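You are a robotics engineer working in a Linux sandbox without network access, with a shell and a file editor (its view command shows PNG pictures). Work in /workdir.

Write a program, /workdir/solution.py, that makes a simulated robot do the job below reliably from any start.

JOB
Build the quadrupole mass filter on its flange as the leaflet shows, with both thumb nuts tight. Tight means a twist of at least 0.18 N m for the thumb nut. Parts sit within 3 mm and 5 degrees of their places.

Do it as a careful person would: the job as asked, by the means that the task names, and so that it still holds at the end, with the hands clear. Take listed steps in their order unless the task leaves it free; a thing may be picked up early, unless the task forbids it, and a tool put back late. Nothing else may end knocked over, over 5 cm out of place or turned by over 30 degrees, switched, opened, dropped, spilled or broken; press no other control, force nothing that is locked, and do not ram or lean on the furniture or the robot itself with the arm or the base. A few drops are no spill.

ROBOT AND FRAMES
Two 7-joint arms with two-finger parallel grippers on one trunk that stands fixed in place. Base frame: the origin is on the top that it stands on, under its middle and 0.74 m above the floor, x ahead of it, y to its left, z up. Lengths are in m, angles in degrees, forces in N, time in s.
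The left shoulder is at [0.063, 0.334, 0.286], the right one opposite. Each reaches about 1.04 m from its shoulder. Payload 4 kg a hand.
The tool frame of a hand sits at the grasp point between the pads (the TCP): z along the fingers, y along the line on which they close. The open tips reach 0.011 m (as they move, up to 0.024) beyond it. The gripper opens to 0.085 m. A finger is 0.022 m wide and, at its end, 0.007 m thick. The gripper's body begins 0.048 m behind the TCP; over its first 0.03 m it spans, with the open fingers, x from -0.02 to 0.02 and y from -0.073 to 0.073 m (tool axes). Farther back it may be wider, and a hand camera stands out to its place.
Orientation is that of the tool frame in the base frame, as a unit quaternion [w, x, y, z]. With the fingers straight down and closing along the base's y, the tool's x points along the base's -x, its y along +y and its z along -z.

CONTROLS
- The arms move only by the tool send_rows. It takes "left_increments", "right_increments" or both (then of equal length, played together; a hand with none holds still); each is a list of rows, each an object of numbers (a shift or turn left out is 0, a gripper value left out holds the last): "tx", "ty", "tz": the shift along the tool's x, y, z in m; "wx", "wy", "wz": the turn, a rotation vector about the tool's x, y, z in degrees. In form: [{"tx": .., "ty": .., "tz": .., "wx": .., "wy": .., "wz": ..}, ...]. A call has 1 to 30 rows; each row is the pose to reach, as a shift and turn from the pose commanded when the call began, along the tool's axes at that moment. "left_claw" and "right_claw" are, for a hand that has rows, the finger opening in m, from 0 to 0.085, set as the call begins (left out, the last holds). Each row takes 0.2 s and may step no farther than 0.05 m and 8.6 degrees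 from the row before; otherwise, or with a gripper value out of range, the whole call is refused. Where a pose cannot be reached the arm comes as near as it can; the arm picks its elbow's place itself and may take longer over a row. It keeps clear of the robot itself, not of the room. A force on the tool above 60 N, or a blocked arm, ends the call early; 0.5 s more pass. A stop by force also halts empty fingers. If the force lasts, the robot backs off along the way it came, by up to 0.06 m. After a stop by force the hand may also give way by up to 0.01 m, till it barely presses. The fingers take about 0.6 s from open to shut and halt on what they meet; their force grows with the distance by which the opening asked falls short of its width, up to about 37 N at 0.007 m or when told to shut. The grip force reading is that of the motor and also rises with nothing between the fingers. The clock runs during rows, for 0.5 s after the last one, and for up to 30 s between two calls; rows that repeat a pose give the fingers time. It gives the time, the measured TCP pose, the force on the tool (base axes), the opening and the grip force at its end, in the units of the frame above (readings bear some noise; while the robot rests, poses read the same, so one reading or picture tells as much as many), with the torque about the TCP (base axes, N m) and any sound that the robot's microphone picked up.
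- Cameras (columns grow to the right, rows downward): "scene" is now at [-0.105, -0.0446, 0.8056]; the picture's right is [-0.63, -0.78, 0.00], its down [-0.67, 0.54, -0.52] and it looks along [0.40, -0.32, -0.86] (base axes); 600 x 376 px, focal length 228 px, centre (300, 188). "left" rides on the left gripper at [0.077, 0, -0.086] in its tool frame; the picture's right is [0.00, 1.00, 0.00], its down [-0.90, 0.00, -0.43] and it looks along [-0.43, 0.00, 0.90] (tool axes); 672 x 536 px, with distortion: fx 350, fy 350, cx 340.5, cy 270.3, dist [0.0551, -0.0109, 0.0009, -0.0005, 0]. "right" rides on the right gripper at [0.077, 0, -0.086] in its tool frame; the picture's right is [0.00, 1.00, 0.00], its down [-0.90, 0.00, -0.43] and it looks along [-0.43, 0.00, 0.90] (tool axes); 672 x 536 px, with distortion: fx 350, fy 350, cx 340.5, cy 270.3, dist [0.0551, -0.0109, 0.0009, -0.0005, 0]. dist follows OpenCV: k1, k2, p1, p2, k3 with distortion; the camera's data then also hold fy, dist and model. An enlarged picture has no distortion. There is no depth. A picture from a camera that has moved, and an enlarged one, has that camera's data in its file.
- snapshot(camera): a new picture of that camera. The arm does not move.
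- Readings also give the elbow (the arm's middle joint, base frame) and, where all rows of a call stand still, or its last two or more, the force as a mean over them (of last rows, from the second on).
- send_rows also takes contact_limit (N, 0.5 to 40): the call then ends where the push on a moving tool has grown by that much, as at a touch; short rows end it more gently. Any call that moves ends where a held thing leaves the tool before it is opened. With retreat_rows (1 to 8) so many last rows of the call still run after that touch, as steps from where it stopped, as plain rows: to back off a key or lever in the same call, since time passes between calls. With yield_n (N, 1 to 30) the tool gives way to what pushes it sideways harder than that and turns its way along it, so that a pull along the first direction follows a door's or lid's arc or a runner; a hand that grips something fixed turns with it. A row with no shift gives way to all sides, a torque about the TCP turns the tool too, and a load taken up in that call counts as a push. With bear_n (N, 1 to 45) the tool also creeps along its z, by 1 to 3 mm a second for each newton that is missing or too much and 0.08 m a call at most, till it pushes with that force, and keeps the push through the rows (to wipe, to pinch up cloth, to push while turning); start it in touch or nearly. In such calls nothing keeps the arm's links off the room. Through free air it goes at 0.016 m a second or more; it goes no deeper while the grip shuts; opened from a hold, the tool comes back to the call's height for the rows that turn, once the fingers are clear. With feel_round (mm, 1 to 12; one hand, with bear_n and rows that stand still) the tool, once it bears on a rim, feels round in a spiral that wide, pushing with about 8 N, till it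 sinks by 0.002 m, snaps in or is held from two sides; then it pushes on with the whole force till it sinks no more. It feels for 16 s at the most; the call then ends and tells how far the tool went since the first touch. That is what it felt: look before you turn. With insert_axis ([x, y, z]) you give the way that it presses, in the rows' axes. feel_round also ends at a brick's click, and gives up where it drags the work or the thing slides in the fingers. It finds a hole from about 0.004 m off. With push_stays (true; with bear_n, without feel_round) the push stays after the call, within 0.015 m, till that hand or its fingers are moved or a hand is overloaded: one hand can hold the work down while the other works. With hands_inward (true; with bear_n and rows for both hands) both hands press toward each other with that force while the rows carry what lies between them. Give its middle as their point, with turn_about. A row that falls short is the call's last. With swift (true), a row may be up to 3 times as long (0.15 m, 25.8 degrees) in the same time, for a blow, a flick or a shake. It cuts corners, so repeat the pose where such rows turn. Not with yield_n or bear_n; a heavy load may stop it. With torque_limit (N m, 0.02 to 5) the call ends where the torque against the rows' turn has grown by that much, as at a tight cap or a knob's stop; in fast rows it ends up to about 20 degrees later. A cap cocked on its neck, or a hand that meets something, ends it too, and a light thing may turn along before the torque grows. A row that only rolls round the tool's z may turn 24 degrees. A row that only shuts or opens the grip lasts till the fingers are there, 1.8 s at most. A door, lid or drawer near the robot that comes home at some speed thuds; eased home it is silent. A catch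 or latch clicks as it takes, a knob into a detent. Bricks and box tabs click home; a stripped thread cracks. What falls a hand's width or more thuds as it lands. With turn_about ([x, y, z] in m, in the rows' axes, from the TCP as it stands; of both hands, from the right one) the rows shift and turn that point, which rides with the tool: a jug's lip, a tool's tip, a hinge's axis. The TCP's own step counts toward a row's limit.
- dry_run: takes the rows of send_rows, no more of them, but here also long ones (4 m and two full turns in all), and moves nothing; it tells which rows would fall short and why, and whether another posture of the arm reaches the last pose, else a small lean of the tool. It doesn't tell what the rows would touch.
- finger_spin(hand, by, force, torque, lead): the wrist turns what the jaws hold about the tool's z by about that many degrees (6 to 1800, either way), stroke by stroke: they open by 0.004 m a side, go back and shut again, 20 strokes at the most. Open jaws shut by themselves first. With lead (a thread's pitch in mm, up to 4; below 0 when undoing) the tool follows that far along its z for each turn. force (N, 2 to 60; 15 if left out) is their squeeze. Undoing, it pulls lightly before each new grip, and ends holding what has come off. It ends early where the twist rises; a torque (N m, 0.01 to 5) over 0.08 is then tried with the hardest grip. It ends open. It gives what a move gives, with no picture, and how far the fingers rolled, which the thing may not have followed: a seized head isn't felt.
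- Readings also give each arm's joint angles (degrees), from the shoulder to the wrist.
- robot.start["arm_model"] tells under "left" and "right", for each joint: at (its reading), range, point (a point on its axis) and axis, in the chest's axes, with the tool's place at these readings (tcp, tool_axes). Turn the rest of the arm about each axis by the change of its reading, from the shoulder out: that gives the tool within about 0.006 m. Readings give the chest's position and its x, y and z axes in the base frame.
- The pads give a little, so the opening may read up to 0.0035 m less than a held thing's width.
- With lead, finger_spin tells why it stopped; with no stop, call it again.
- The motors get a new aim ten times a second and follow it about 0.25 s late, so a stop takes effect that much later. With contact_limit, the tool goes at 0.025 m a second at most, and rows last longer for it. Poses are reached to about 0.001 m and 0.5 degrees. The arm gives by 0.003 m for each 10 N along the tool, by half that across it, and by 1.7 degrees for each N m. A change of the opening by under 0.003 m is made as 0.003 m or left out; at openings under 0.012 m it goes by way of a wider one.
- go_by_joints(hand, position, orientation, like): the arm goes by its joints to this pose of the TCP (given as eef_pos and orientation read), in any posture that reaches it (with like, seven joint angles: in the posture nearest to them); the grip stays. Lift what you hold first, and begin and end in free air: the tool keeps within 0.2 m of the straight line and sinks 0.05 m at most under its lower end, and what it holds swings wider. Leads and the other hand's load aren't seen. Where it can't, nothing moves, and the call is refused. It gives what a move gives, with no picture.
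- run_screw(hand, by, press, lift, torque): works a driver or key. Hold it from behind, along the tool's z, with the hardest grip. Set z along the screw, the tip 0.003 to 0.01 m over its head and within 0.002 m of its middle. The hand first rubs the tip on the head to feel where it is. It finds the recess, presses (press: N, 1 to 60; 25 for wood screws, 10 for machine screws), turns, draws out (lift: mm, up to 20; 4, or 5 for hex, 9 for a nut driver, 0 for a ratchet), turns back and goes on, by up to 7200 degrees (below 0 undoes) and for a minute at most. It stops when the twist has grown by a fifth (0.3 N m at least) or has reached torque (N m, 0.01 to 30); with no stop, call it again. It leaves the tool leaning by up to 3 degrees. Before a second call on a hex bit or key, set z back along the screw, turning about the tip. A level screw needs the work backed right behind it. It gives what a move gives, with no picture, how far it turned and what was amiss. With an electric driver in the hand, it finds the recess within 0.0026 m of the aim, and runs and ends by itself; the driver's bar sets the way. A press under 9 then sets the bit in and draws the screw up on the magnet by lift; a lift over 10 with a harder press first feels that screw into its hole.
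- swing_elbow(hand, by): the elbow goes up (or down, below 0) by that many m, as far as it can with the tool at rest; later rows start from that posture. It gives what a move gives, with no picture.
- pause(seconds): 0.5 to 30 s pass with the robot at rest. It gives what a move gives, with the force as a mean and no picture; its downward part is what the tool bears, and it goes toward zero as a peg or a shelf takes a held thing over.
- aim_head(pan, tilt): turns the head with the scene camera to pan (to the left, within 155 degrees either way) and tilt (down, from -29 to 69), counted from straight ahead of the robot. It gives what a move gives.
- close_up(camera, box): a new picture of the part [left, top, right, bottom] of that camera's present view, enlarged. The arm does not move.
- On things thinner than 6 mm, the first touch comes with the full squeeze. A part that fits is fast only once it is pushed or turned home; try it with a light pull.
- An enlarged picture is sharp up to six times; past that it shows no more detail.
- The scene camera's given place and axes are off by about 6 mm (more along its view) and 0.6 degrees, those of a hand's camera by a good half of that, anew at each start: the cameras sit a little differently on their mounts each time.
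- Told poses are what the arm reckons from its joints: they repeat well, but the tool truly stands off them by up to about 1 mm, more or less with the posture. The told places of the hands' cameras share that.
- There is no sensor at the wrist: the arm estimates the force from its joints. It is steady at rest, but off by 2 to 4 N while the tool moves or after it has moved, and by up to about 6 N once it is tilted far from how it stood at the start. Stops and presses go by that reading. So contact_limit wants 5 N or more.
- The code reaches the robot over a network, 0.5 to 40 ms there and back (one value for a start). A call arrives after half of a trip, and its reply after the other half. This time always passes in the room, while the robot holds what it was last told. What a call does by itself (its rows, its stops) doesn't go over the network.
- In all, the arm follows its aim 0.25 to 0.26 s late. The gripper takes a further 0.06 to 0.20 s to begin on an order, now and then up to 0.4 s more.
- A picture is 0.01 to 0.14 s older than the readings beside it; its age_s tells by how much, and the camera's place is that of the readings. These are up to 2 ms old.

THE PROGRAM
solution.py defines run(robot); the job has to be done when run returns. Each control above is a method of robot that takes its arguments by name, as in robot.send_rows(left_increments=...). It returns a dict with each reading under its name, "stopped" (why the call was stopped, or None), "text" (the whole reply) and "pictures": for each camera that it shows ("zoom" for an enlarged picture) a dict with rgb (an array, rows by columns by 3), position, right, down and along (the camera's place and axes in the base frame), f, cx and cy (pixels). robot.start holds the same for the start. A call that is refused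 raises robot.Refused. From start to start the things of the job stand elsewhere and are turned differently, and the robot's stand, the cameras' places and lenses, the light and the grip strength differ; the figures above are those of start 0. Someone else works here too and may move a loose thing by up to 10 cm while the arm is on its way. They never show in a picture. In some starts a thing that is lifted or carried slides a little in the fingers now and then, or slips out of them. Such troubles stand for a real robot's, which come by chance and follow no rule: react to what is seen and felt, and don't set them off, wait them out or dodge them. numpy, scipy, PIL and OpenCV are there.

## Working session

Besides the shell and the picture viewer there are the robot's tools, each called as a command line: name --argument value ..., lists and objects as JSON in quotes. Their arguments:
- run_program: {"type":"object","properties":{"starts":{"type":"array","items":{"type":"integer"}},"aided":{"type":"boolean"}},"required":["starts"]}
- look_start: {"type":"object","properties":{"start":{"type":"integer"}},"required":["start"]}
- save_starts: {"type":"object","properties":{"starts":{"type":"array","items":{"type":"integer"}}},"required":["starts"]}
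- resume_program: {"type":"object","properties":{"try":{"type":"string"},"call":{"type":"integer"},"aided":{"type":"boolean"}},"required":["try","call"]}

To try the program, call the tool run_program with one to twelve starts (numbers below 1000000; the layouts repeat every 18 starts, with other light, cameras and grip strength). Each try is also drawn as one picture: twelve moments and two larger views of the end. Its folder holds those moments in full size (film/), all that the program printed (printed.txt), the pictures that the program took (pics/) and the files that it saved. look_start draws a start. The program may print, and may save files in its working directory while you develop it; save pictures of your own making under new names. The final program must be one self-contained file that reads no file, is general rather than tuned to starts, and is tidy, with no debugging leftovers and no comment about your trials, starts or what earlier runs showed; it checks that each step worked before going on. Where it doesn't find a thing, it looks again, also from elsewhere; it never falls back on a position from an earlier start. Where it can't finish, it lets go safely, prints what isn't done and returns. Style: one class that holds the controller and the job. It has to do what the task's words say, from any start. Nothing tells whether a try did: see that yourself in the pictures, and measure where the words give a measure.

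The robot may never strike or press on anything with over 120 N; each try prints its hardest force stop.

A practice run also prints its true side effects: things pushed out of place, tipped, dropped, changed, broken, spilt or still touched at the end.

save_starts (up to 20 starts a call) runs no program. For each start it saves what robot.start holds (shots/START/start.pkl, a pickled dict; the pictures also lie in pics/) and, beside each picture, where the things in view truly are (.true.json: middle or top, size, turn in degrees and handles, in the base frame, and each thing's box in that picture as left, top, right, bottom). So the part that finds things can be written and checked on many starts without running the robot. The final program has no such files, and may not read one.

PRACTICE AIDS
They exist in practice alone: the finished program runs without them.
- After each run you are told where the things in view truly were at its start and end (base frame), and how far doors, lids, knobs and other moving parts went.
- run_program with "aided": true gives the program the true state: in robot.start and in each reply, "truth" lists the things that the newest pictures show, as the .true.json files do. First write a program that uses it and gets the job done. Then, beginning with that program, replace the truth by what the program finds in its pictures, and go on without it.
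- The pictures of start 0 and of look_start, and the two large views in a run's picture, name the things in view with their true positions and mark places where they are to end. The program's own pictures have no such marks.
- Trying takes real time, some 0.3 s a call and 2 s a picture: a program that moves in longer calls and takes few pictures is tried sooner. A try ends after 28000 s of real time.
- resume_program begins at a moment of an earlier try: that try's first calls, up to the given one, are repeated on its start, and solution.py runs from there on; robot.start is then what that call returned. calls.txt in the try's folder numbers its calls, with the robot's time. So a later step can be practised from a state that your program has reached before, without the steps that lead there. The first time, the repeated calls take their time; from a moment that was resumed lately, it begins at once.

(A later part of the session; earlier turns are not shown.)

```bash
cd /workdir && ls && ls dev runs && cat dev/build.sh && cat dev/p0_head.py dev/p0_init.py
```

```text
dev
pics
runs
shots
solution.py
start0
view
dev:
build.sh
cal1.py
chaos.py
dump.sh
ed.py
geo1.py
he_left.npy
he_right.npy
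layouts.py
lib.py
lib2.py
mont.py
mounts.pkl
o1.py
o2.py
o3.py
off.py
p0_head.py
p0_init.py
p1_vision.py
p2_motion.py
p3_look.py
p4_hand.py
p5_job.py
rect.py
see.py
story.py
t.py
tab.py
tail.py
x0.py
x1.py

runs:
002_start14
003_start0
004_start0
005_start13
006_start4
007_start4
008_start16
009_start16
010_start16
011_start16
012_start16
013_start16
014_start16
015_start16
018_start10
018_start11
018_start13
018_start14
018_start17
018_start6
019_start4
020_start0
020_start1
020_start13
020_start16
020_start5
020_start6
021_start10
021_start11
021_start12
021_start14
021_start15
021_start17
021_start2
021_start3
021_start4
021_start7
021_start8
021_start9
022_start0
022_start10
022_start14
022_start3
022_start6
022_start8
023_start0
023_start1
023_start10
023_start13
023_start3
023_start4
023_start6
023_start8
#!/bin/sh
cd /workdir
cat dev/p0_head.py dev/p0_init.py dev/p1_*.py dev/p2_*.py dev/p3_*.py dev/p4_*.py dev/p5_*.py > solution.py
[ "$1" = final ] || cat dev/tail.py >> solution.py
[ -n "$2" ] && cat "$2" >> solution.py
python3 -m py_compile solution.py && wc -l solution.py; rm -rf __pycache__
"""Builds the quadrupole mass filter on its flange, as its leaflet shows.

Every thing is found by fitting a model of its edges to the pictures. Poses are 4 x 4 matrices in the
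base frame. A thing's own frame lies in the middle of its underside, z up, x along its length.
"""
from contextlib import suppress
from heapq import heappop, heappush
from itertools import count, product
from types import SimpleNamespace

import cv2
import numpy as np
from numpy.linalg import inv, norm
from scipy.linalg import block_diag
from scipy.optimize import least_squares
from scipy.spatial.transform import Rotation

MM = 0.001
UP = np.array([0.0, 0.0, 1.0])
SHOULDER = {"left": np.array([0.063, 0.334, 0.286]), "right": np.array([0.063, -0.334, 0.286])}
OTHER = {"left": "right", "right": "left"}
UPPER_ARM, FOREARM, HAND_LENGTH = 0.421, 0.314, 0.310


def turn(axis, degrees):
    return Rotation.from_euler(axis, degrees, degrees=True).as_matrix()


def rotation(vector):
    return Rotation.from_rotvec(vector).as_matrix()


def rotation_vector(axes):
    return Rotation.from_matrix(axes).as_rotvec()


def frame(place=(0, 0, 0), axes=np.eye(3)):
    pose = np.eye(4)
    pose[:3, :3], pose[:3, 3] = axes, place
    return pose


def shifted(pose, by):
    return frame(pose[:3, 3] + by, pose[:3, :3])


def carry(pose, points):
    return np.asarray(points) @ pose[:3, :3].T + pose[:3, 3]


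def distance(a, b):
    return norm(a[:3, 3] - b[:3, 3])


def alike(a, b, within):
    """Whether two poses lie so near each other, and are turned by less than 4 degrees."""
    return distance(a, b) < within and norm(rotation_vector(a[:3, :3].T @ b[:3, :3])) < np.radians(4)


def unit(vectors):
    return vectors / np.maximum(norm(vectors, axis=-1, keepdims=True), 1e-12)


def azimuth(vector):
    return np.degrees(np.arctan2(vector[1], vector[0]))


def angle(a, b):
    return np.degrees(np.arccos(np.clip(unit(a) @ unit(b), -1, 1)))


def wrap(degrees):
    return (degrees + 180) % 360 - 180


def swing(a, b):
    """The shortest turn from one direction to another, as a rotation vector."""
    return unit(np.cross(a, b)) * np.radians(angle(a, b))


def down(yaw, lean=0):
    """Tool axes with the fingers down and the wrist leaning toward the yaw."""
    return turn("z", yaw) @ turn("y", lean) @ np.diag([-1.0, 1.0, -1.0])


def fingertip(opening):
    """How far the fingers reach beyond the TCP."""
    return np.sqrt(0.05715 ** 2 - (opening / 2 - 0.0052) ** 2) - 0.0328


# An edge model has one row for each sample, in mm: point, direction, the normals of the two faces
# that meet there, and the radius by which the edge is rounded.
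def samples(points, direction, face_a, face_b, radius=0.0):
    columns = [np.broadcast_to(np.asarray(c, float), np.shape(points)) for c in (points, direction, face_a, face_b)]
    return np.column_stack(columns + [np.full(len(points), radius)])


def circle(radius, z, x=0, y=0, up=1, outer=False, rounding=0.0):
    a = np.linspace(0, 2 * np.pi, int(np.clip(4 * radius, 14, 64)), endpoint=False)
    out = np.column_stack([np.cos(a), np.sin(a), 0 * a])
    return samples(out * radius + (x, y, z), np.cross(UP, out), up * UP, out if outer else up * UP, rounding)


def line(a, b, face_a, face_b, radius=0.0):
    a, b = np.array(a, float), np.array(b, float)
    number = int(np.clip(norm(b - a) / 2.5, 2, 28))
    return samples(a + np.outer((np.arange(number) + 0.5) / number, b - a), unit(b - a), face_a, face_b, radius)


def shaft(radius, low, high, x=0):
    return np.vstack([line((x, 0, low), (x, 0, high), 0, 0, side * radius) for side in (-1, 1)])


def block(length, width, low, high, x=0, y=0):
    rows = []
    for sign, (z, up) in product((-1, 1), ((low, -UP), (high, UP))):
        across, along = y + sign * width / 2, x + sign * length / 2
        rows.append(line((x - length / 2, across, z), (x + length / 2, across, z), up, (0, sign, 0)))
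        rows.append(line((along, y - width / 2, z), (along, y + width / 2, z), up, (sign, 0, 0)))
    return np.vstack(rows)


def plate(height, centre_face=None, rod_faces=()):
    rows = [block(92, 40, 0, height), circle(2.5, 0, up=-1)]
    rows.append(circle(2.5, height) if centre_face is None else centre_face)
    for up in (-1, 1):
        rows += [circle(3.6, height * (up > 0), x, up=up) for x in (-34, 34)]
        rows += [circle(6.35, height * (up > 0), x, y, up) for x, y in product((-8, 8), repeat=2) if up in rod_faces]
    return np.vstack(rows)


def tube(height):
    ends = [circle(r, height * (up > 0), up=up) for up in (-1, 1) for r in (4.0, 6.6)]
    rims = [circle(6.6, z, up=up, outer=True, rounding=0.4) for z, up in ((0.4, -1), (height - 0.4, 1))]
    return np.vstack(ends + rims + [shaft(7, 1, height - 1)])


BOLT_HOLES = [(52 * np.cos(a), 52 * np.sin(a)) for a in np.radians(np.arange(22.5, 360, 45))]
PANEL = [(-210, -96, 0), (210, -96, 0), (210, 57, 265), (-210, 57, 265)]
EDGES = {
    "flange": np.vstack([circle(3.15, 16, x, y) for x, y in BOLT_HOLES] + [circle(59, 16)]),
    "studs": np.vstack([shaft(3, 30, 150, x) for x in (-34, 34)] + [circle(2, 153, x) for x in (-34, 34)]),
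    "leaflet": np.vstack([line(a, b, UP, UP) for a, b in zip(PANEL, PANEL[1:] + PANEL[:1])]),
    "pole board": np.vstack([block(184, 152, 0, 8), block(160, 24, 8, 38, y=56)]),
    "lens board": np.vstack([block(224, 140, 0, 8)] + [block(6, 34, 8, 16, x) for x in (-82, -38, 38, 82)]),
    "entrance lens": plate(3),
    "white collar": plate(16, rod_faces=(1,)),
    "pink collar": plate(12, rod_faces=(-1, 1)),
    "exit lens": plate(3, np.vstack([circle(8, 7, outer=True), circle(4, 7)])),
    "sleeve": tube(64),
    "spacer": tube(15),
    "rod": np.vstack([shaft(6, 3, 97), circle(4, 0, up=-1), circle(4, 100),
                      circle(6, 2.4, up=-1, outer=True, rounding=0.01), circle(6, 97.6, outer=True, rounding=0.01)]),
    "nut": np.vstack([circle(12.4, 15, up=-1, outer=True), circle(12.8, 14.2, outer=True, rounding=0.01),
                      circle(12.8, 5, up=-1, outer=True), circle(3.85, 15), shaft(12.8, 5, 14),
                      circle(3.85, 0, up=-1), circle(6.6, 0, up=-1), shaft(7, 0, 5)]),
}
FLANGE = np.vstack([EDGES["flange"], EDGES["studs"]])


# A solid is a box whose upright edges may be rounded: middle, axes, half sizes and that radius.
def solid(low, high, length=0, width=0, radius=0, x=0, y=0):
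    sizes = np.array([length / 2, width / 2, (high - low) / 2, radius])
    return np.r_[x * MM, y * MM, (low + high) / 2 * MM, np.eye(3).ravel(), sizes * MM]


def placed(solids, pose):
    solids = np.reshape(solids, (-1, 16))
    axes = solids[:, 3:12].reshape(-1, 3, 3) @ pose[:3, :3].T
    return np.column_stack([carry(pose, solids[:, :3]), axes.reshape(-1, 9), solids[:, 12:]])


def box_sizes(solids):
    return solids[..., 12:15] + solids[..., 15:] * (1, 1, 0)


def corners(one):
    return one[:3] + (np.array(list(product((-1, 1), repeat=3))) * box_sizes(one)) @ one[3:12].reshape(3, 3)


def flipped(kind, pose):
    return pose @ frame(PARTS[kind].height * UP, turn("x", 180))


def middle_of(kind, pose):
    return carry(pose, PARTS[kind].height / 2 * UP)


def outline(kind, pose):
    return np.vstack([corners(one) for one in placed(SOLIDS[kind], pose)])


def gaps(poses, own, others):
    """For each pose, how near the solids that ride on it come to each of the others; up to 30 mm."""
    moved = np.array([placed(own, pose) for pose in poses])
    apart = others[:, :3] - moved[:, :, None, :3]
    sizes = norm(box_sizes(own), axis=1)[:, None] + norm(box_sizes(others), axis=1)
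    result = np.full(apart.shape[:3], 30 * MM)
    near = np.nonzero(norm(apart, axis=3) - sizes < 30 * MM)
    a, b, apart = moved[near[:2]], others[near[2]], apart[near][:, :, None]
    axes_a, axes_b = a[:, 3:12].reshape(-1, 3, 3), b[:, 3:12].reshape(-1, 3, 3)
    nearest = np.clip((axes_a @ apart)[..., 0], -box_sizes(a), box_sizes(a))
    radial = (apart[..., 0] - np.einsum("ki,kij->kj", nearest, axes_a))[:, None]
    radial = radial @ axes_b[:, :2].transpose(0, 2, 1) @ axes_b[:, :2]
    crossed = np.cross(axes_a[:, :, None], axes_b[:, None]).reshape(-1, 9, 3)
    ways = unit(np.hstack([axes_a, axes_b, crossed, radial]) + 1e-9)
    gap = np.abs(ways @ apart)[..., 0]
    for one, axes in ((a, axes_a), (b, axes_b)):
        local = np.abs(ways @ axes.transpose(0, 2, 1))
        gap -= (local @ one[:, 12:15, None])[..., 0] + norm(local[..., :2], axis=2) * one[:, 15:]
    result[near] = np.minimum(gap.max(1), 30 * MM)
    return result.min(1)


def hand_solids(width, opening):
    """The space that a hand takes while its fingers move between two openings; the fingers come first."""
    tip, inner, outer = fingertip(width) / MM, width / 2 / MM, opening / 2 / MM
    links = ((tip - 38, tip, 22, 7.5), (tip - 55, tip - 20, 28, 20), (-80, tip - 38, 40, 32))
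    fingers = [solid(low, high, length, outer + thick - inner, y=side * (outer + thick + inner) / 2)
               for (low, high, length, thick), side in product(links, (-1, 1))]
    return np.array(fingers + [solid(-80, -48, 40, 80), solid(-350, -80, radius=46), solid(-130, -80, 80, 50, x=62)])


NOTHING = np.zeros((0, 16))
TABLE = solid(-100, 0, 4000, 4000)
SOLIDS = {
    "flange": [solid(0, 16, radius=59)] + [solid(16, high, radius=radius, x=x)
                                           for x in (-34, 34) for high, radius in ((24, 7), (153, 3))],
    "leaflet": placed(solid(0, 320, 440, 30), frame((0, -0.09, 0), turn("x", -30))),
    "pole board": [solid(0, 8, 184, 152), solid(8, 38, 160, 24, y=56)] + [solid(8, 20, radius=3, x=x)
                                                                          for x in (-66, -22, 22, 66)],
    "lens board": [solid(0, 8, 224, 140)] + [solid(8, 16, 6, 124, x=x) for x in (-82, -38, 38, 82)],
    "entrance lens": [solid(0, 3, 92, 40)],
    "white collar": [solid(0, 16, 92, 40)],
    "pink collar": [solid(0, 12, 92, 40)],
    "exit lens": [solid(0, 3, 92, 40), solid(3, 7, radius=8)],
    "sleeve": [solid(0, 64, radius=7)],
    "spacer": [solid(0, 15, radius=7)],
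    "rod": [solid(0, 100, radius=6)],
    "nut": [solid(0, 15, radius=12.8)],
}


def part(board, height, width, either_way, depths, red_green, red_blue, brightness=(0, 9)):
    """A part's measures, how deep the fingers may take it, and the ranges of its colour's log ratios."""
    return SimpleNamespace(board=board, height=height * MM, width=width * MM, depths=np.array(depths) * MM,
                           round=width < 40, either_way=either_way, colour=np.array([red_green, red_blue, brightness]))


PARTS = {
    "entrance lens": part("lens board", 3, 40, True, (7, 4.5, 2.3, 0), (-0.12, 0.1), (-0.35, 0.22)),
    "white collar": part("lens board", 16, 40, False, (11, 8, 5), (-0.1, 0.09), (-0.2, 0.22), (0.85, 9)),
    "pink collar": part("lens board", 12, 40, True, (10, 7, 4.5), (0.08, 0.4), (0.03, 0.5)),
    "exit lens": part("lens board", 3, 40, False, (7, 4.5, 2.3, 0), (-0.05, 0.5), (0.45, 3)),
    "sleeve": part("pole board", 64, 14, True, (14, 20, 28, 3), (-0.15, 0.09), (-0.35, 0.2)),
    "spacer": part("pole board", 15, 14, True, (11, 8), (0.02, 0.26), (0.18, 0.65)),
    "rod": part("pole board", 100, 12, True, (9, 13, 21, 32, 44, 3), (-0.05, 0.5), (0.6, 3)),
    "nut": part("pole board", 15, 25, False, (10, 7.5, 5), (-0.25, 0.2), (-0.4, 0.25), (0, 0.56)),
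}


def step(kind, x, y, z, latest, entry=153):
    """Where a part sits on the flange, the height from which it may be let go, and where it first meets a guide."""
    return SimpleNamespace(kind=kind, seat=np.array([x, y, z]) * MM, latest=latest * MM, entry=entry * MM)


STEPS = [
    step("entrance lens", 0, 0, 24, 68),
    step("white collar", 0, 0, 27, 71),
    *(step("sleeve", x, 0, 43, 79) for x in (-34, 34)),
    step("pink collar", 0, 0, 107, 126),
    *(step("rod", x, y, 31, 67, entry=119) for x, y in ((-8, 8), (8, -8), (8, 8), (-8, -8))),
    *(step("spacer", x, 0, 119, 129) for x in (-34, 34)),
    step("exit lens", 0, 0, 134, 146),
    *(step("nut", x, 0, 137, 143) for x in (-34, 34)),
]
STUD_STEP = 135 * MM  # below it the studs are a little thicker
THREAD_START = 143.3 * MM  # a nut slides down to here before it has to be turned
TIGHT = 0.18  # N m


class Builder:
    """Controls the robot and does the job. A setback is raised as a RuntimeError."""

    def __init__(self, robot):
        self.robot, self.now = robot, robot.start
        self.dice = np.random.default_rng(0)
        self.aim = {hand: self.tool(hand) for hand in SHOULDER}
        self.lenses = {hand: self.prepared(robot.start["pictures"][hand]) for hand in SHOULDER}
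        for hand, lens in self.lenses.items():
            lens.pose = inv(self.aim[hand]) @ lens.pose
        self.mounts = {hand: np.eye(4) for hand in SHOULDER}
        self.parked = set()
        self.flange, self.boards, self.leaflet = np.eye(4), {}, NOTHING
        self.leads = {"lens board": [], "pole board": []}  # where the head's camera suggests each board
        self.loose, self.seated, self.held = [], [], None
        self.released = []  # where parts have left the fingers in the present step
        self.astray = {}  # for kinds of part that have left their board: where one was last known to be
```

```bash
cd /workdir && cat dev/p1_vision.py dev/p2_motion.py
```

```text
    # ---- Finding things in pictures ----

    @staticmethod
    def project(picture, points):
        local = (points - picture.pose[:3, 3]) @ picture.pose[:3, :3]
        return local[..., :2] / np.maximum(local[..., 2:], 0.01) * picture.f + picture.centre

    @staticmethod
    def visible_edges(edges, pose, eye):
        """The points and directions of those edges of a thing that face the eye."""
        points, along, face_a, face_b = edges[:, 0:3] * MM, edges[:, 3:6], edges[:, 6:9], edges[:, 9:12]
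        radius = edges[:, 12:] * MM
        sight = carry(inv(pose), eye) - points
        front_a, front_b = np.sum(face_a * sight, 1) >= 0, np.sum(face_b * sight, 1) > 0
        side = unit(np.cross(along, sight))
        side[np.sum(side * (face_a + face_b), 1) < 0] *= -1
        shown = np.where(radius[:, 0] == 0, front_a | front_b, front_a ^ front_b)
        return carry(pose, (points + radius * side)[shown]), along[shown] @ pose[:3, :3].T

    @staticmethod
    def in_sight(points, eye, solids):
        """Which points no solid hides from the eye."""
        axes, sizes = solids[:, 3:12].reshape(-1, 3, 3), box_sizes(solids)[:, None] - 0.3 * MM
        begin = (points - solids[:, None, :3]) @ axes.transpose(0, 2, 1)
        way = (eye - points) @ axes.transpose(0, 2, 1) + 1e-12
        enter, leave = np.sort([(-sizes - begin) / way, (sizes - begin) / way], axis=0)
        return ~np.any(np.maximum(enter.max(2), 0.003) < np.minimum(leave.min(2), 1), axis=0)

    def uncovered(self, edges, pose, picture, solids):
        return edges[self.in_sight(carry(pose, edges[:, :3] * MM), picture.pose[:3, 3], solids)]

    @staticmethod
    def edge_field(image):
        """For each pixel the edge's direction, at its double angle, with a length of up to 1 for its strength."""
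        smooth = cv2.GaussianBlur(image, (0, 0), 1.0)
        gx, gy = cv2.Sobel(smooth, -1, 1, 0, scale=1 / 8), cv2.Sobel(smooth, -1, 0, 1, scale=1 / 8)
        field = np.dstack([np.mean(gx * gx - gy * gy, 2), np.mean(2 * gx * gy, 2)])
        strength = norm(field, axis=2, keepdims=True)
        return field / (strength + 0.02 * np.sqrt(strength) + 1e-5)

    @staticmethod
    def double_angle(directions):
        x, y = np.moveaxis(unit(directions), -1, 0)
        return np.stack([y * y - x * x, -2 * x * y], axis=-1)

    def top_view(self, pictures, middle, reach, pixel):
        """The edge field of the level plane through a point, as seen from straight above."""
        steps = np.arange(-int(reach / pixel), int(reach / pixel) + 1) * pixel
        places = np.dstack(np.meshgrid(steps, steps, 0.0)) + middle
        field, weight = np.zeros(places.shape[:2] + (2,), np.float32), np.zeros(places.shape[:2])
        for picture in pictures:
            at = self.project(picture, places).astype(np.float32)
            blur = 0.4 * pixel * picture.f / norm(picture.pose[:3, 3] - middle)
            flat = cv2.remap(cv2.GaussianBlur(picture.log, (0, 0), blur), at, None, cv2.INTER_LINEAR,
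                             borderMode=cv2.BORDER_REPLICATE)
            margin = cv2.remap(picture.margin, at, None, cv2.INTER_NEAREST)
            better = margin > np.maximum(weight, 3)
            field[better], weight[better] = self.edge_field(flat)[better], margin[better]
        return field, places

    def search(self, pictures, edges, rest, middle, reach, most, level, pixel, yaws, band=4.5 * MM):
        """The likeliest poses of a thing that rests as given, by those of its edges that lie near a level."""
        field, places = self.top_view(pictures, np.r_[middle[:2], level], reach, pixel)
        best, best_yaw = np.zeros(field.shape[:2]), np.zeros(field.shape[:2])
        for yaw in yaws:
            points, along = self.visible_edges(edges, frame(axes=turn("z", yaw)) @ rest, 10 * UP)
            near = np.abs(points[:, 2] - level) < band
            cells = np.round(points[near, :2] / pixel).astype(int)
            half = np.abs(cells).max()
            kernel = np.zeros((2 * half + 1, 2 * half + 1, 2), np.float32)
            np.add.at(kernel, (cells[:, 1] + half, cells[:, 0] + half), self.double_angle(along[near, :2]) / near.sum())
            score = sum(cv2.filter2D(field[..., i], -1, kernel[..., i], borderType=cv2.BORDER_CONSTANT) for i in (0, 1))
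            best_yaw[score > best] = yaw
            best = np.maximum(best, score)
        peaks = np.argwhere((best == cv2.dilate(best, np.ones((7, 7)))) & (best > 0.15))
        peaks = sorted(map(tuple, peaks), key=lambda p: -best[p])[:most]
        return [frame(places[p] * (1, 1, 0), turn("z", best_yaw[p])) @ rest for p in peaks]

    @staticmethod
    def nudged(pose, pivot, by):
        """The pose after a shift and a turn about the pivot."""
        turned = rotation(by[3:])
        return frame(pivot + by[:3] + turned @ (pose[:3, 3] - pivot), turned @ pose[:3, :3])

    def agreement(self, picture, points, wanted, shrink=1):
        """How well the edges of a picture, shrunk by a factor, run as wanted at each set of points."""
        if shrink not in picture.fields:
            small = cv2.resize(picture.log, None, fx=1 / shrink, fy=1 / shrink, interpolation=cv2.INTER_AREA)
            picture.fields[shrink] = np.pad(self.edge_field(small), ((1, 1), (1, 1), (0, 0)))
        field, at = picture.fields[shrink], ((self.project(picture, points) + 0.5) / shrink + 1).astype(int)
        found = field[at[..., 1].clip(0, field.shape[0] - 1), at[..., 0].clip(0, field.shape[1] - 1)]
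        return np.sum(found * wanted, 2).mean(1)

    def rough_fits(self, picture, edges, pose, pivot, spread):
        """A few nudges within the spread that lay the model roughly on the picture's edges."""
        points, along = self.visible_edges(edges, pose, picture.pose[:3, 3])
        if len(points) < 12:
            return []
        points, along = points[::len(points) // 120 + 1], along[::len(points) // 120 + 1]
        wanted = self.double_angle(self.project(picture, points + along * MM) - self.project(picture, points))
        pixel = norm(pivot - picture.pose[:3, 3]) / picture.f
        nudges, width = np.zeros((1, 6)), 1.0
        for grain, keep in ((1.0 * MM, 24), (0.6 * MM, 12), (0.35 * MM, 4)):
            shrink = int(max(1, round(grain / pixel)))
            for _ in range(2):
                fresh = nudges[self.dice.integers(len(nudges), size=900)] + width * self.dice.normal(size=(900, 6))
                nudges = np.vstack([nudges, fresh])
                moves = nudges @ spread.T
                moved = (points - pivot) @ rotation(-moves[:, 3:]) + pivot + moves[:, None, :3]
                score = self.agreement(picture, moved, wanted, shrink) - 0.004 * np.sum(nudges ** 2, 1)
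                nudges, width = nudges[np.argsort(-score)[:keep]], width * 0.6
        return nudges

    def edge_offsets(self, picture, edges, pose, reach):
        """For the model's points in view: how far off the nearest clear edge lies, and in which direction."""
        points, along = self.visible_edges(edges, pose, picture.pose[:3, 3])
        at = self.project(picture, points)
        inside = cv2.remap(picture.margin, at[None].astype(np.float32), None, cv2.INTER_NEAREST)[0] > 3
        if inside.sum() < 12:
            return None
        points, along, at = points[inside], along[inside], at[inside]
        tangent = unit(self.project(picture, points + along * MM) - at)
        normal = tangent[:, ::-1] * (1, -1)
        pixel = ((points - picture.pose[:3, 3]) @ picture.pose[:3, 2]) / picture.f
        span = max(reach / pixel.mean(), 1.2)
        steps = np.arange(-int(4 * span) - 1, int(4 * span) + 2) / 2
        probes = (at[:, None] + normal[:, None] * steps[:, None]).astype(np.float32)
        gx, gy = (cv2.remap(g, probes, None, cv2.INTER_LINEAR) for g in picture.gradient)
        across, aslant = (norm(gx * d[:, None, :1] + gy * d[:, None, 1:], axis=2) for d in (normal, tangent))
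        before, here, after = across[:, :-2], across[:, 1:-1], across[:, 2:]
        peak = (here >= before) & (here > after) & (here > 2 * aslant[:, 1:-1]) & (here > picture.grain)
        merit = peak * here / (here + 3 * picture.grain) * np.exp(-0.5 * (steps[1:-1] / span) ** 2)
        pick = np.arange(len(at)), merit.argmax(1)
        bend = np.maximum(2 * here[pick] - before[pick] - after[pick], 1e-9)
        offset = (steps[1:-1][pick[1]] + 0.25 * (after[pick] - before[pick]) / bend) * pixel
        sideways = np.cross(along, unit(points - picture.pose[:3, 3]))
        sideways *= np.sign(np.sum((sideways @ picture.pose[:3, :2]) * normal, 1))[:, None]
        return SimpleNamespace(points=points, sideways=unit(sideways), length=norm(sideways, axis=1), offset=offset,
                               merit=merit[pick], pixel=pixel.mean(), share=inside.mean())

    def fit(self, picture, edges, pose, shift, twist, axes=(np.eye(3), np.eye(3)), pivot=None):
        """Fits a model near a pose that may be off by so many mm and degrees along the given axes.

        Gives the pose; as support, the share of the model's edges that the picture shows there; and as evidence,
        how far those that show outweigh those that do not.
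        """
        best = SimpleNamespace(pose=pose, support=0.0, merit=-1.0, evidence=0.0)
        if len(edges) < 20:
            return best
        pivot = carry(pose, edges[:, :3].mean(0) * MM) if pivot is None else pivot
        spread = block_diag(*axes) * np.r_[np.multiply(shift, MM), np.radians(twist)]
        for nudge in self.rough_fits(picture, edges, pose, pivot, spread):
            for reach in np.array([0.9, 0.6, 0.45, 0.3, 0.2, 0.2, 0.2]) * MM:
                by = spread @ nudge
                fitted = self.nudged(pose, pivot, by)
                seen = self.edge_offsets(picture, edges, fitted, reach)
                if seen is None:
                    break
                scale = max(reach / 2, 0.6 * seen.pixel)
                weight = (seen.merit > 0) / (1 + (seen.offset / scale) ** 2) / (3 * scale) ** 2
                slope = np.hstack([seen.sideways, np.cross(seen.points - pivot - by[:3], seen.sideways)]) @ spread
                nudge = nudge + np.linalg.solve(slope.T * weight @ slope + np.eye(6),
                                                slope.T * weight @ seen.offset - nudge)
            else:
                met = (seen.merit > 0) * np.exp(-0.5 * (seen.offset / (1.5 * scale)) ** 2)
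                support = met.mean() * min(1.0, seen.share / 0.7)
                merit = support + 0.3 * np.mean(met * seen.merit) - 0.004 * nudge @ nudge
                if merit > best.merit:
                    best = SimpleNamespace(pose=self.nudged(pose, pivot, spread @ nudge), support=support, merit=merit,
                                           evidence=(met - 0.35) @ seen.length)
        return best

    @staticmethod
    def with_edges(picture, log):
        """The picture with the edges of an image of its log brightness."""
        smooth = cv2.GaussianBlur(log, (0, 0), 1.0)
        gradient = [cv2.Sobel(smooth, -1, *order, scale=1 / 8) for order in ((1, 0), (0, 1))]
        grain = max(0.004, 2.5 * float(np.median(norm(gradient[0], axis=2))))
        return SimpleNamespace(**{**vars(picture), "log": log, "gradient": gradient, "grain": grain, "fields": {}})

    def prepared(self, shot, mount=np.eye(4), hidden=()):
        """A picture with what the fits need; hidden lists the solids that block its view."""
        axes = Rotation.from_matrix(np.column_stack([shot["right"], shot["down"], shot["along"]])).as_matrix()
        picture = SimpleNamespace(rgb=shot["rgb"], f=shot["f"], centre=np.array([shot["cx"], shot["cy"]]) - 0.5,
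                                  pose=frame(shot["position"], axes) @ mount, white=np.percentile(shot["rgb"], 70))
        clear = np.pad(np.ones(np.subtract(picture.rgb.shape[:2], 2), np.uint8), 1)
        for one in hidden:
            cv2.fillConvexPoly(clear, cv2.convexHull(self.project(picture, corners(one)).astype(np.int32)), 0)
        picture.margin = cv2.distanceTransform(clear, cv2.DIST_L2, 3)
        return self.with_edges(picture, np.log(np.asarray(picture.rgb, np.float32) + 30))

    def golden(self, picture):
        """The picture with only the outlines of what is golden, without gleams and shadows."""
        gold = cv2.GaussianBlur(picture.log[..., 0] - picture.log[..., 2], (0, 0), 0.7)
        gold = np.clip(gold - np.percentile(gold, 60), 0.06, 0.4)
        gleam = int(4 * MM * picture.f / picture.pose[2, 3]) | 1
        return self.with_edges(picture, np.dstack([cv2.morphologyEx(gold, cv2.MORPH_CLOSE, np.ones((gleam, gleam)))] * 3))

    @staticmethod
    def solve_mount(sightings, flange):
        """The camera's true place on its mount, and the flange's pose, from several views of the flange."""
        def poses(x):
            return frame(x[:3], rotation(x[3:6])), frame(flange[:3, 3] + x[6:9], rotation(x[9:]) @ flange[:3, :3])

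        def misfit(x):
            mount, pose = poses(x)
            errors = [inv(pose) @ camera @ mount @ seen for camera, seen in sightings]
            rows = [np.r_[e[:3, 3] / (0.3 * MM), rotation_vector(e[:3, :3]) / 0.0007] for e in errors]
            return np.concatenate(rows + [x[:3] / (5 * MM), x[3:6] / 0.01, [pose[2, 3] / MM], x[9:11] / 0.002])

        solved = least_squares(misfit, np.zeros(12), x_scale=MM, loss="soft_l1", f_scale=2)
        return *poses(solved.x), np.abs(solved.fun[:6 * len(sightings)]).max()

    # ---- Moving ----

    def tool(self, hand):
        w, x, y, z = self.now[hand + "_orientation"]
        return frame(self.now[hand + "_eef_pos"], Rotation.from_quat([x, y, z, w]).as_matrix())

    def rows(self, hand, poses):
        moves = [inv(self.aim[hand]) @ pose for pose in poses]
        numbers = [np.r_[move[:3, 3], np.degrees(rotation_vector(move[:3, :3]))].tolist() for move in moves]
        return {hand + "_increments": [dict(zip(("tx", "ty", "tz", "wx", "wy", "wz"), row)) for row in numbers]}

    def play(self, hand, poses, opening=None, **options):
        """Runs through the poses and tells whether the hand got to the last."""
        if opening is not None:
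            options[hand + "_claw"] = float(opening)
        for first in range(0, len(poses), 20):
            chunk = poses[first:first + 20]
            self.now = self.robot.send_rows(**self.rows(hand, chunk), **options)
            asked, reached = chunk[-1], self.tool(hand)
            error = inv(asked) @ reached
            off, askew = norm(error[:3, 3]), rotation_vector(error[:3, :3])
            missed = bool(self.now["stopped"]) or off > 4 * MM or norm(askew) > 0.05
            drift = frame(0.4 * error[:3, 3], rotation(0.4 * askew))
            self.aim[hand] = reached if missed or off > 1.5 * MM else asked @ drift
            self.check_hold(hand)
            if missed:
                return False
        return True

    def part_with(self):
        """Notes that the held part leaves the fingers, and gives the place."""
        self.released.append(middle_of(self.held.kind, self.tool(self.held.hand) @ self.held.pose))
        self.held = None
        return self.released[-1]

    def check_hold(self, hand):
        if self.held and self.now[hand + "_gripper_width"] < PARTS[self.held.kind].width / 2:
            kind = self.held.kind
            self.astray[kind] = self.part_with()
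            raise RuntimeError(f"the {kind} slipped out of the fingers")

    @staticmethod
    def roll(hand, pose):
        """About how far the last joint stands from its middle."""
        upright = rotation(swing(pose[:3, 2], -UP)) @ pose[:3, :3]
        return wrap(azimuth(SHOULDER[hand] - carry(pose, -HAND_LENGTH * UP)) - azimuth(-upright[:, 0]))

    def strain(self, hand, pose):
        """A cost that grows toward the arm's limits and is infinite beyond them."""
        wrist = carry(pose, -HAND_LENGTH * UP)
        span, out = norm(wrist - SHOULDER[hand]), unit(wrist - SHOULDER[hand])
        roll = abs(self.roll(hand, pose))
        if not 0.255 < span < 0.728 or roll > 140:
            return np.inf
        along = (span ** 2 + FOREARM ** 2 - UPPER_ARM ** 2) / (2 * span)
        forearm = along * out - np.sqrt(FOREARM ** 2 - along ** 2) * unit(UP - out * out[2])
        bend = angle(forearm, pose[:3, 2])
        from_other = min(norm((carry(pose, -back * UP) - SHOULDER[OTHER[hand]])[:2]) for back in (0.05, 0.15, 0.3))
        if bend > 114 or from_other < 0.1:
            return np.inf
        excess = np.array([(span - 0.67) * 25, (0.3 - span) * 15, (bend - 100) / 15, (0.14 - from_other) * 50])
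        return np.maximum(excess, 0).sum() + 0.4 * (roll / 140) ** 2

    def line(self, hand, start, goal, step):
        """Poses from one to another, rolled the way that keeps the last joint in its range."""
        tip = swing(start[:3, 2], goal[:3, 2])
        twist = azimuth(((rotation(tip) @ start[:3, :3]).T @ goal[:3, :3])[:, 0])
        twist += 360 * round((self.roll(hand, goal) - self.roll(hand, start) - twist) / 360)
        degrees = np.degrees(norm(tip)) + abs(twist)
        number = int(max(distance(start, goal) / step, degrees / min(8, 600 * step))) + 1
        return [frame(start[:3, 3] + f * (goal[:3, 3] - start[:3, 3]),
                      rotation(f * tip) @ start[:3, :3] @ turn("z", f * twist))
                for f in np.arange(1, number + 1) / number]

    def path(self, hand, stops, step):
        legs = zip([self.aim[hand]] + stops, stops)
        return [pose for start, goal in legs if not np.allclose(start, goal)
                for pose in self.line(hand, start, goal, step) + [goal]] or stops[-1:]

    def move(self, hand, goal, step=0.02, **options):
        return self.play(hand, self.path(hand, [goal], step), **options)

    def in_reach(self, hand, stops):
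        poses = self.path(hand, stops, 0.05)
        poses = poses[::-(len(poses) // 28 + 1)][::-1]
        return "every row is in reach" in self.robot.dry_run(**self.rows(hand, poses))

    def route(self, hand, goal, then=()):
        """The stops of a way to the goal that keeps clear of all known things, or None."""
        start, opening = self.aim[hand], self.now[hand + "_gripper_width"]
        own, others = hand_solids(opening, opening), self.obstacles()
        if self.held:
            own = np.vstack([own, placed(SOLIDS[self.held.kind], self.held.pose)])
        at_ends = gaps([start, goal], own, others)

        def clear(stops):
            poses = self.path(hand, stops, 0.01)
            from_ends = np.array([[norm((pose - end)[:2, 3]) for end in (start, goal)] for pose in poses])
            wanted = np.minimum((at_ends + 0.25 * np.maximum(from_ends - 0.02, 0)[..., None]).min(1), 0.02)
            return np.all(gaps(poses, own, others) > wanted - 2 * MM)

        def via(pose, aside, level):
            away = unit((pose[:3, 3] - SHOULDER[OTHER[hand]]) * (1, 1, 0) + (0.1, 0, 0))
            return shifted(pose, aside * away + UP * max(0, level - pose[2, 3]))

        top = max(start[2, 3], goal[2, 3])
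        for leave, arrive in ((0, 0), (0.1, 0), (0, 0.1)):
            for level in (0, top, top + 0.04, top + 0.09, top + 0.15):
                stops = [via(start, leave, 0), via(start, leave, level),
                         via(goal, arrive, level), via(goal, arrive, 0), goal]
                if clear(stops):
                    if self.in_reach(hand, stops + list(then)):
                        return stops
                    break
        return None

    def travel(self, hand, goal, then=(), opening=None):
        """Goes to the goal if there is a way, and if the poses that are to follow are in reach."""
        self.park(OTHER[hand])
        stops = self.route(hand, goal, then)
        if stops is None:
            return False
        self.parked.discard(hand)
        if not self.play(hand, self.path(hand, stops, 0.045), opening):
            raise RuntimeError(f"the {hand} arm was held up on its way")
        return True

    def unwind(self, hand):
        """Rolls the free hand back from the end of its last joint's range."""
        model = self.robot.start["arm_model"][hand]
        way = np.sign(np.dot(model["axis"][6], np.array(model["tool_axes"])[:, 2]))
        joint = way * self.now[hand + "_joint angles"][6]
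        back = np.arange(8, abs(joint) - 82, 8) * -np.sign(joint)
        self.play(hand, [self.aim[hand] @ frame(axes=turn("z", degrees)) for degrees in back])

    def park(self, hand):
        """Takes an arm up and out of the way, with its elbow up."""
        if hand in self.parked:
            return
        place = np.array([0.3, 0.2, 0.36] if hand == "left" else [0.42, -0.55, 0.36])
        goal = frame(place, down(azimuth(SHOULDER[hand] - place)))
        self.move(hand, shifted(self.aim[hand], UP * max(0, 0.26 - self.aim[hand][2, 3])), 0.045)
        self.unwind(hand)
        if min(self.now[hand + "_joint angles"][1::2]) < 0:
            self.now = self.robot.go_by_joints(hand=hand, position=place.tolist(), like=[0, 20, 0, 90, 0, 75, 0],
                                               orientation=np.roll(Rotation.from_matrix(goal[:3, :3]).as_quat(), 1).tolist())
            self.aim[hand] = self.tool(hand)
        if not self.move(hand, goal, 0.045):
            raise RuntimeError(f"the {hand} arm did not get out of the way")
        self.parked.add(hand)
```

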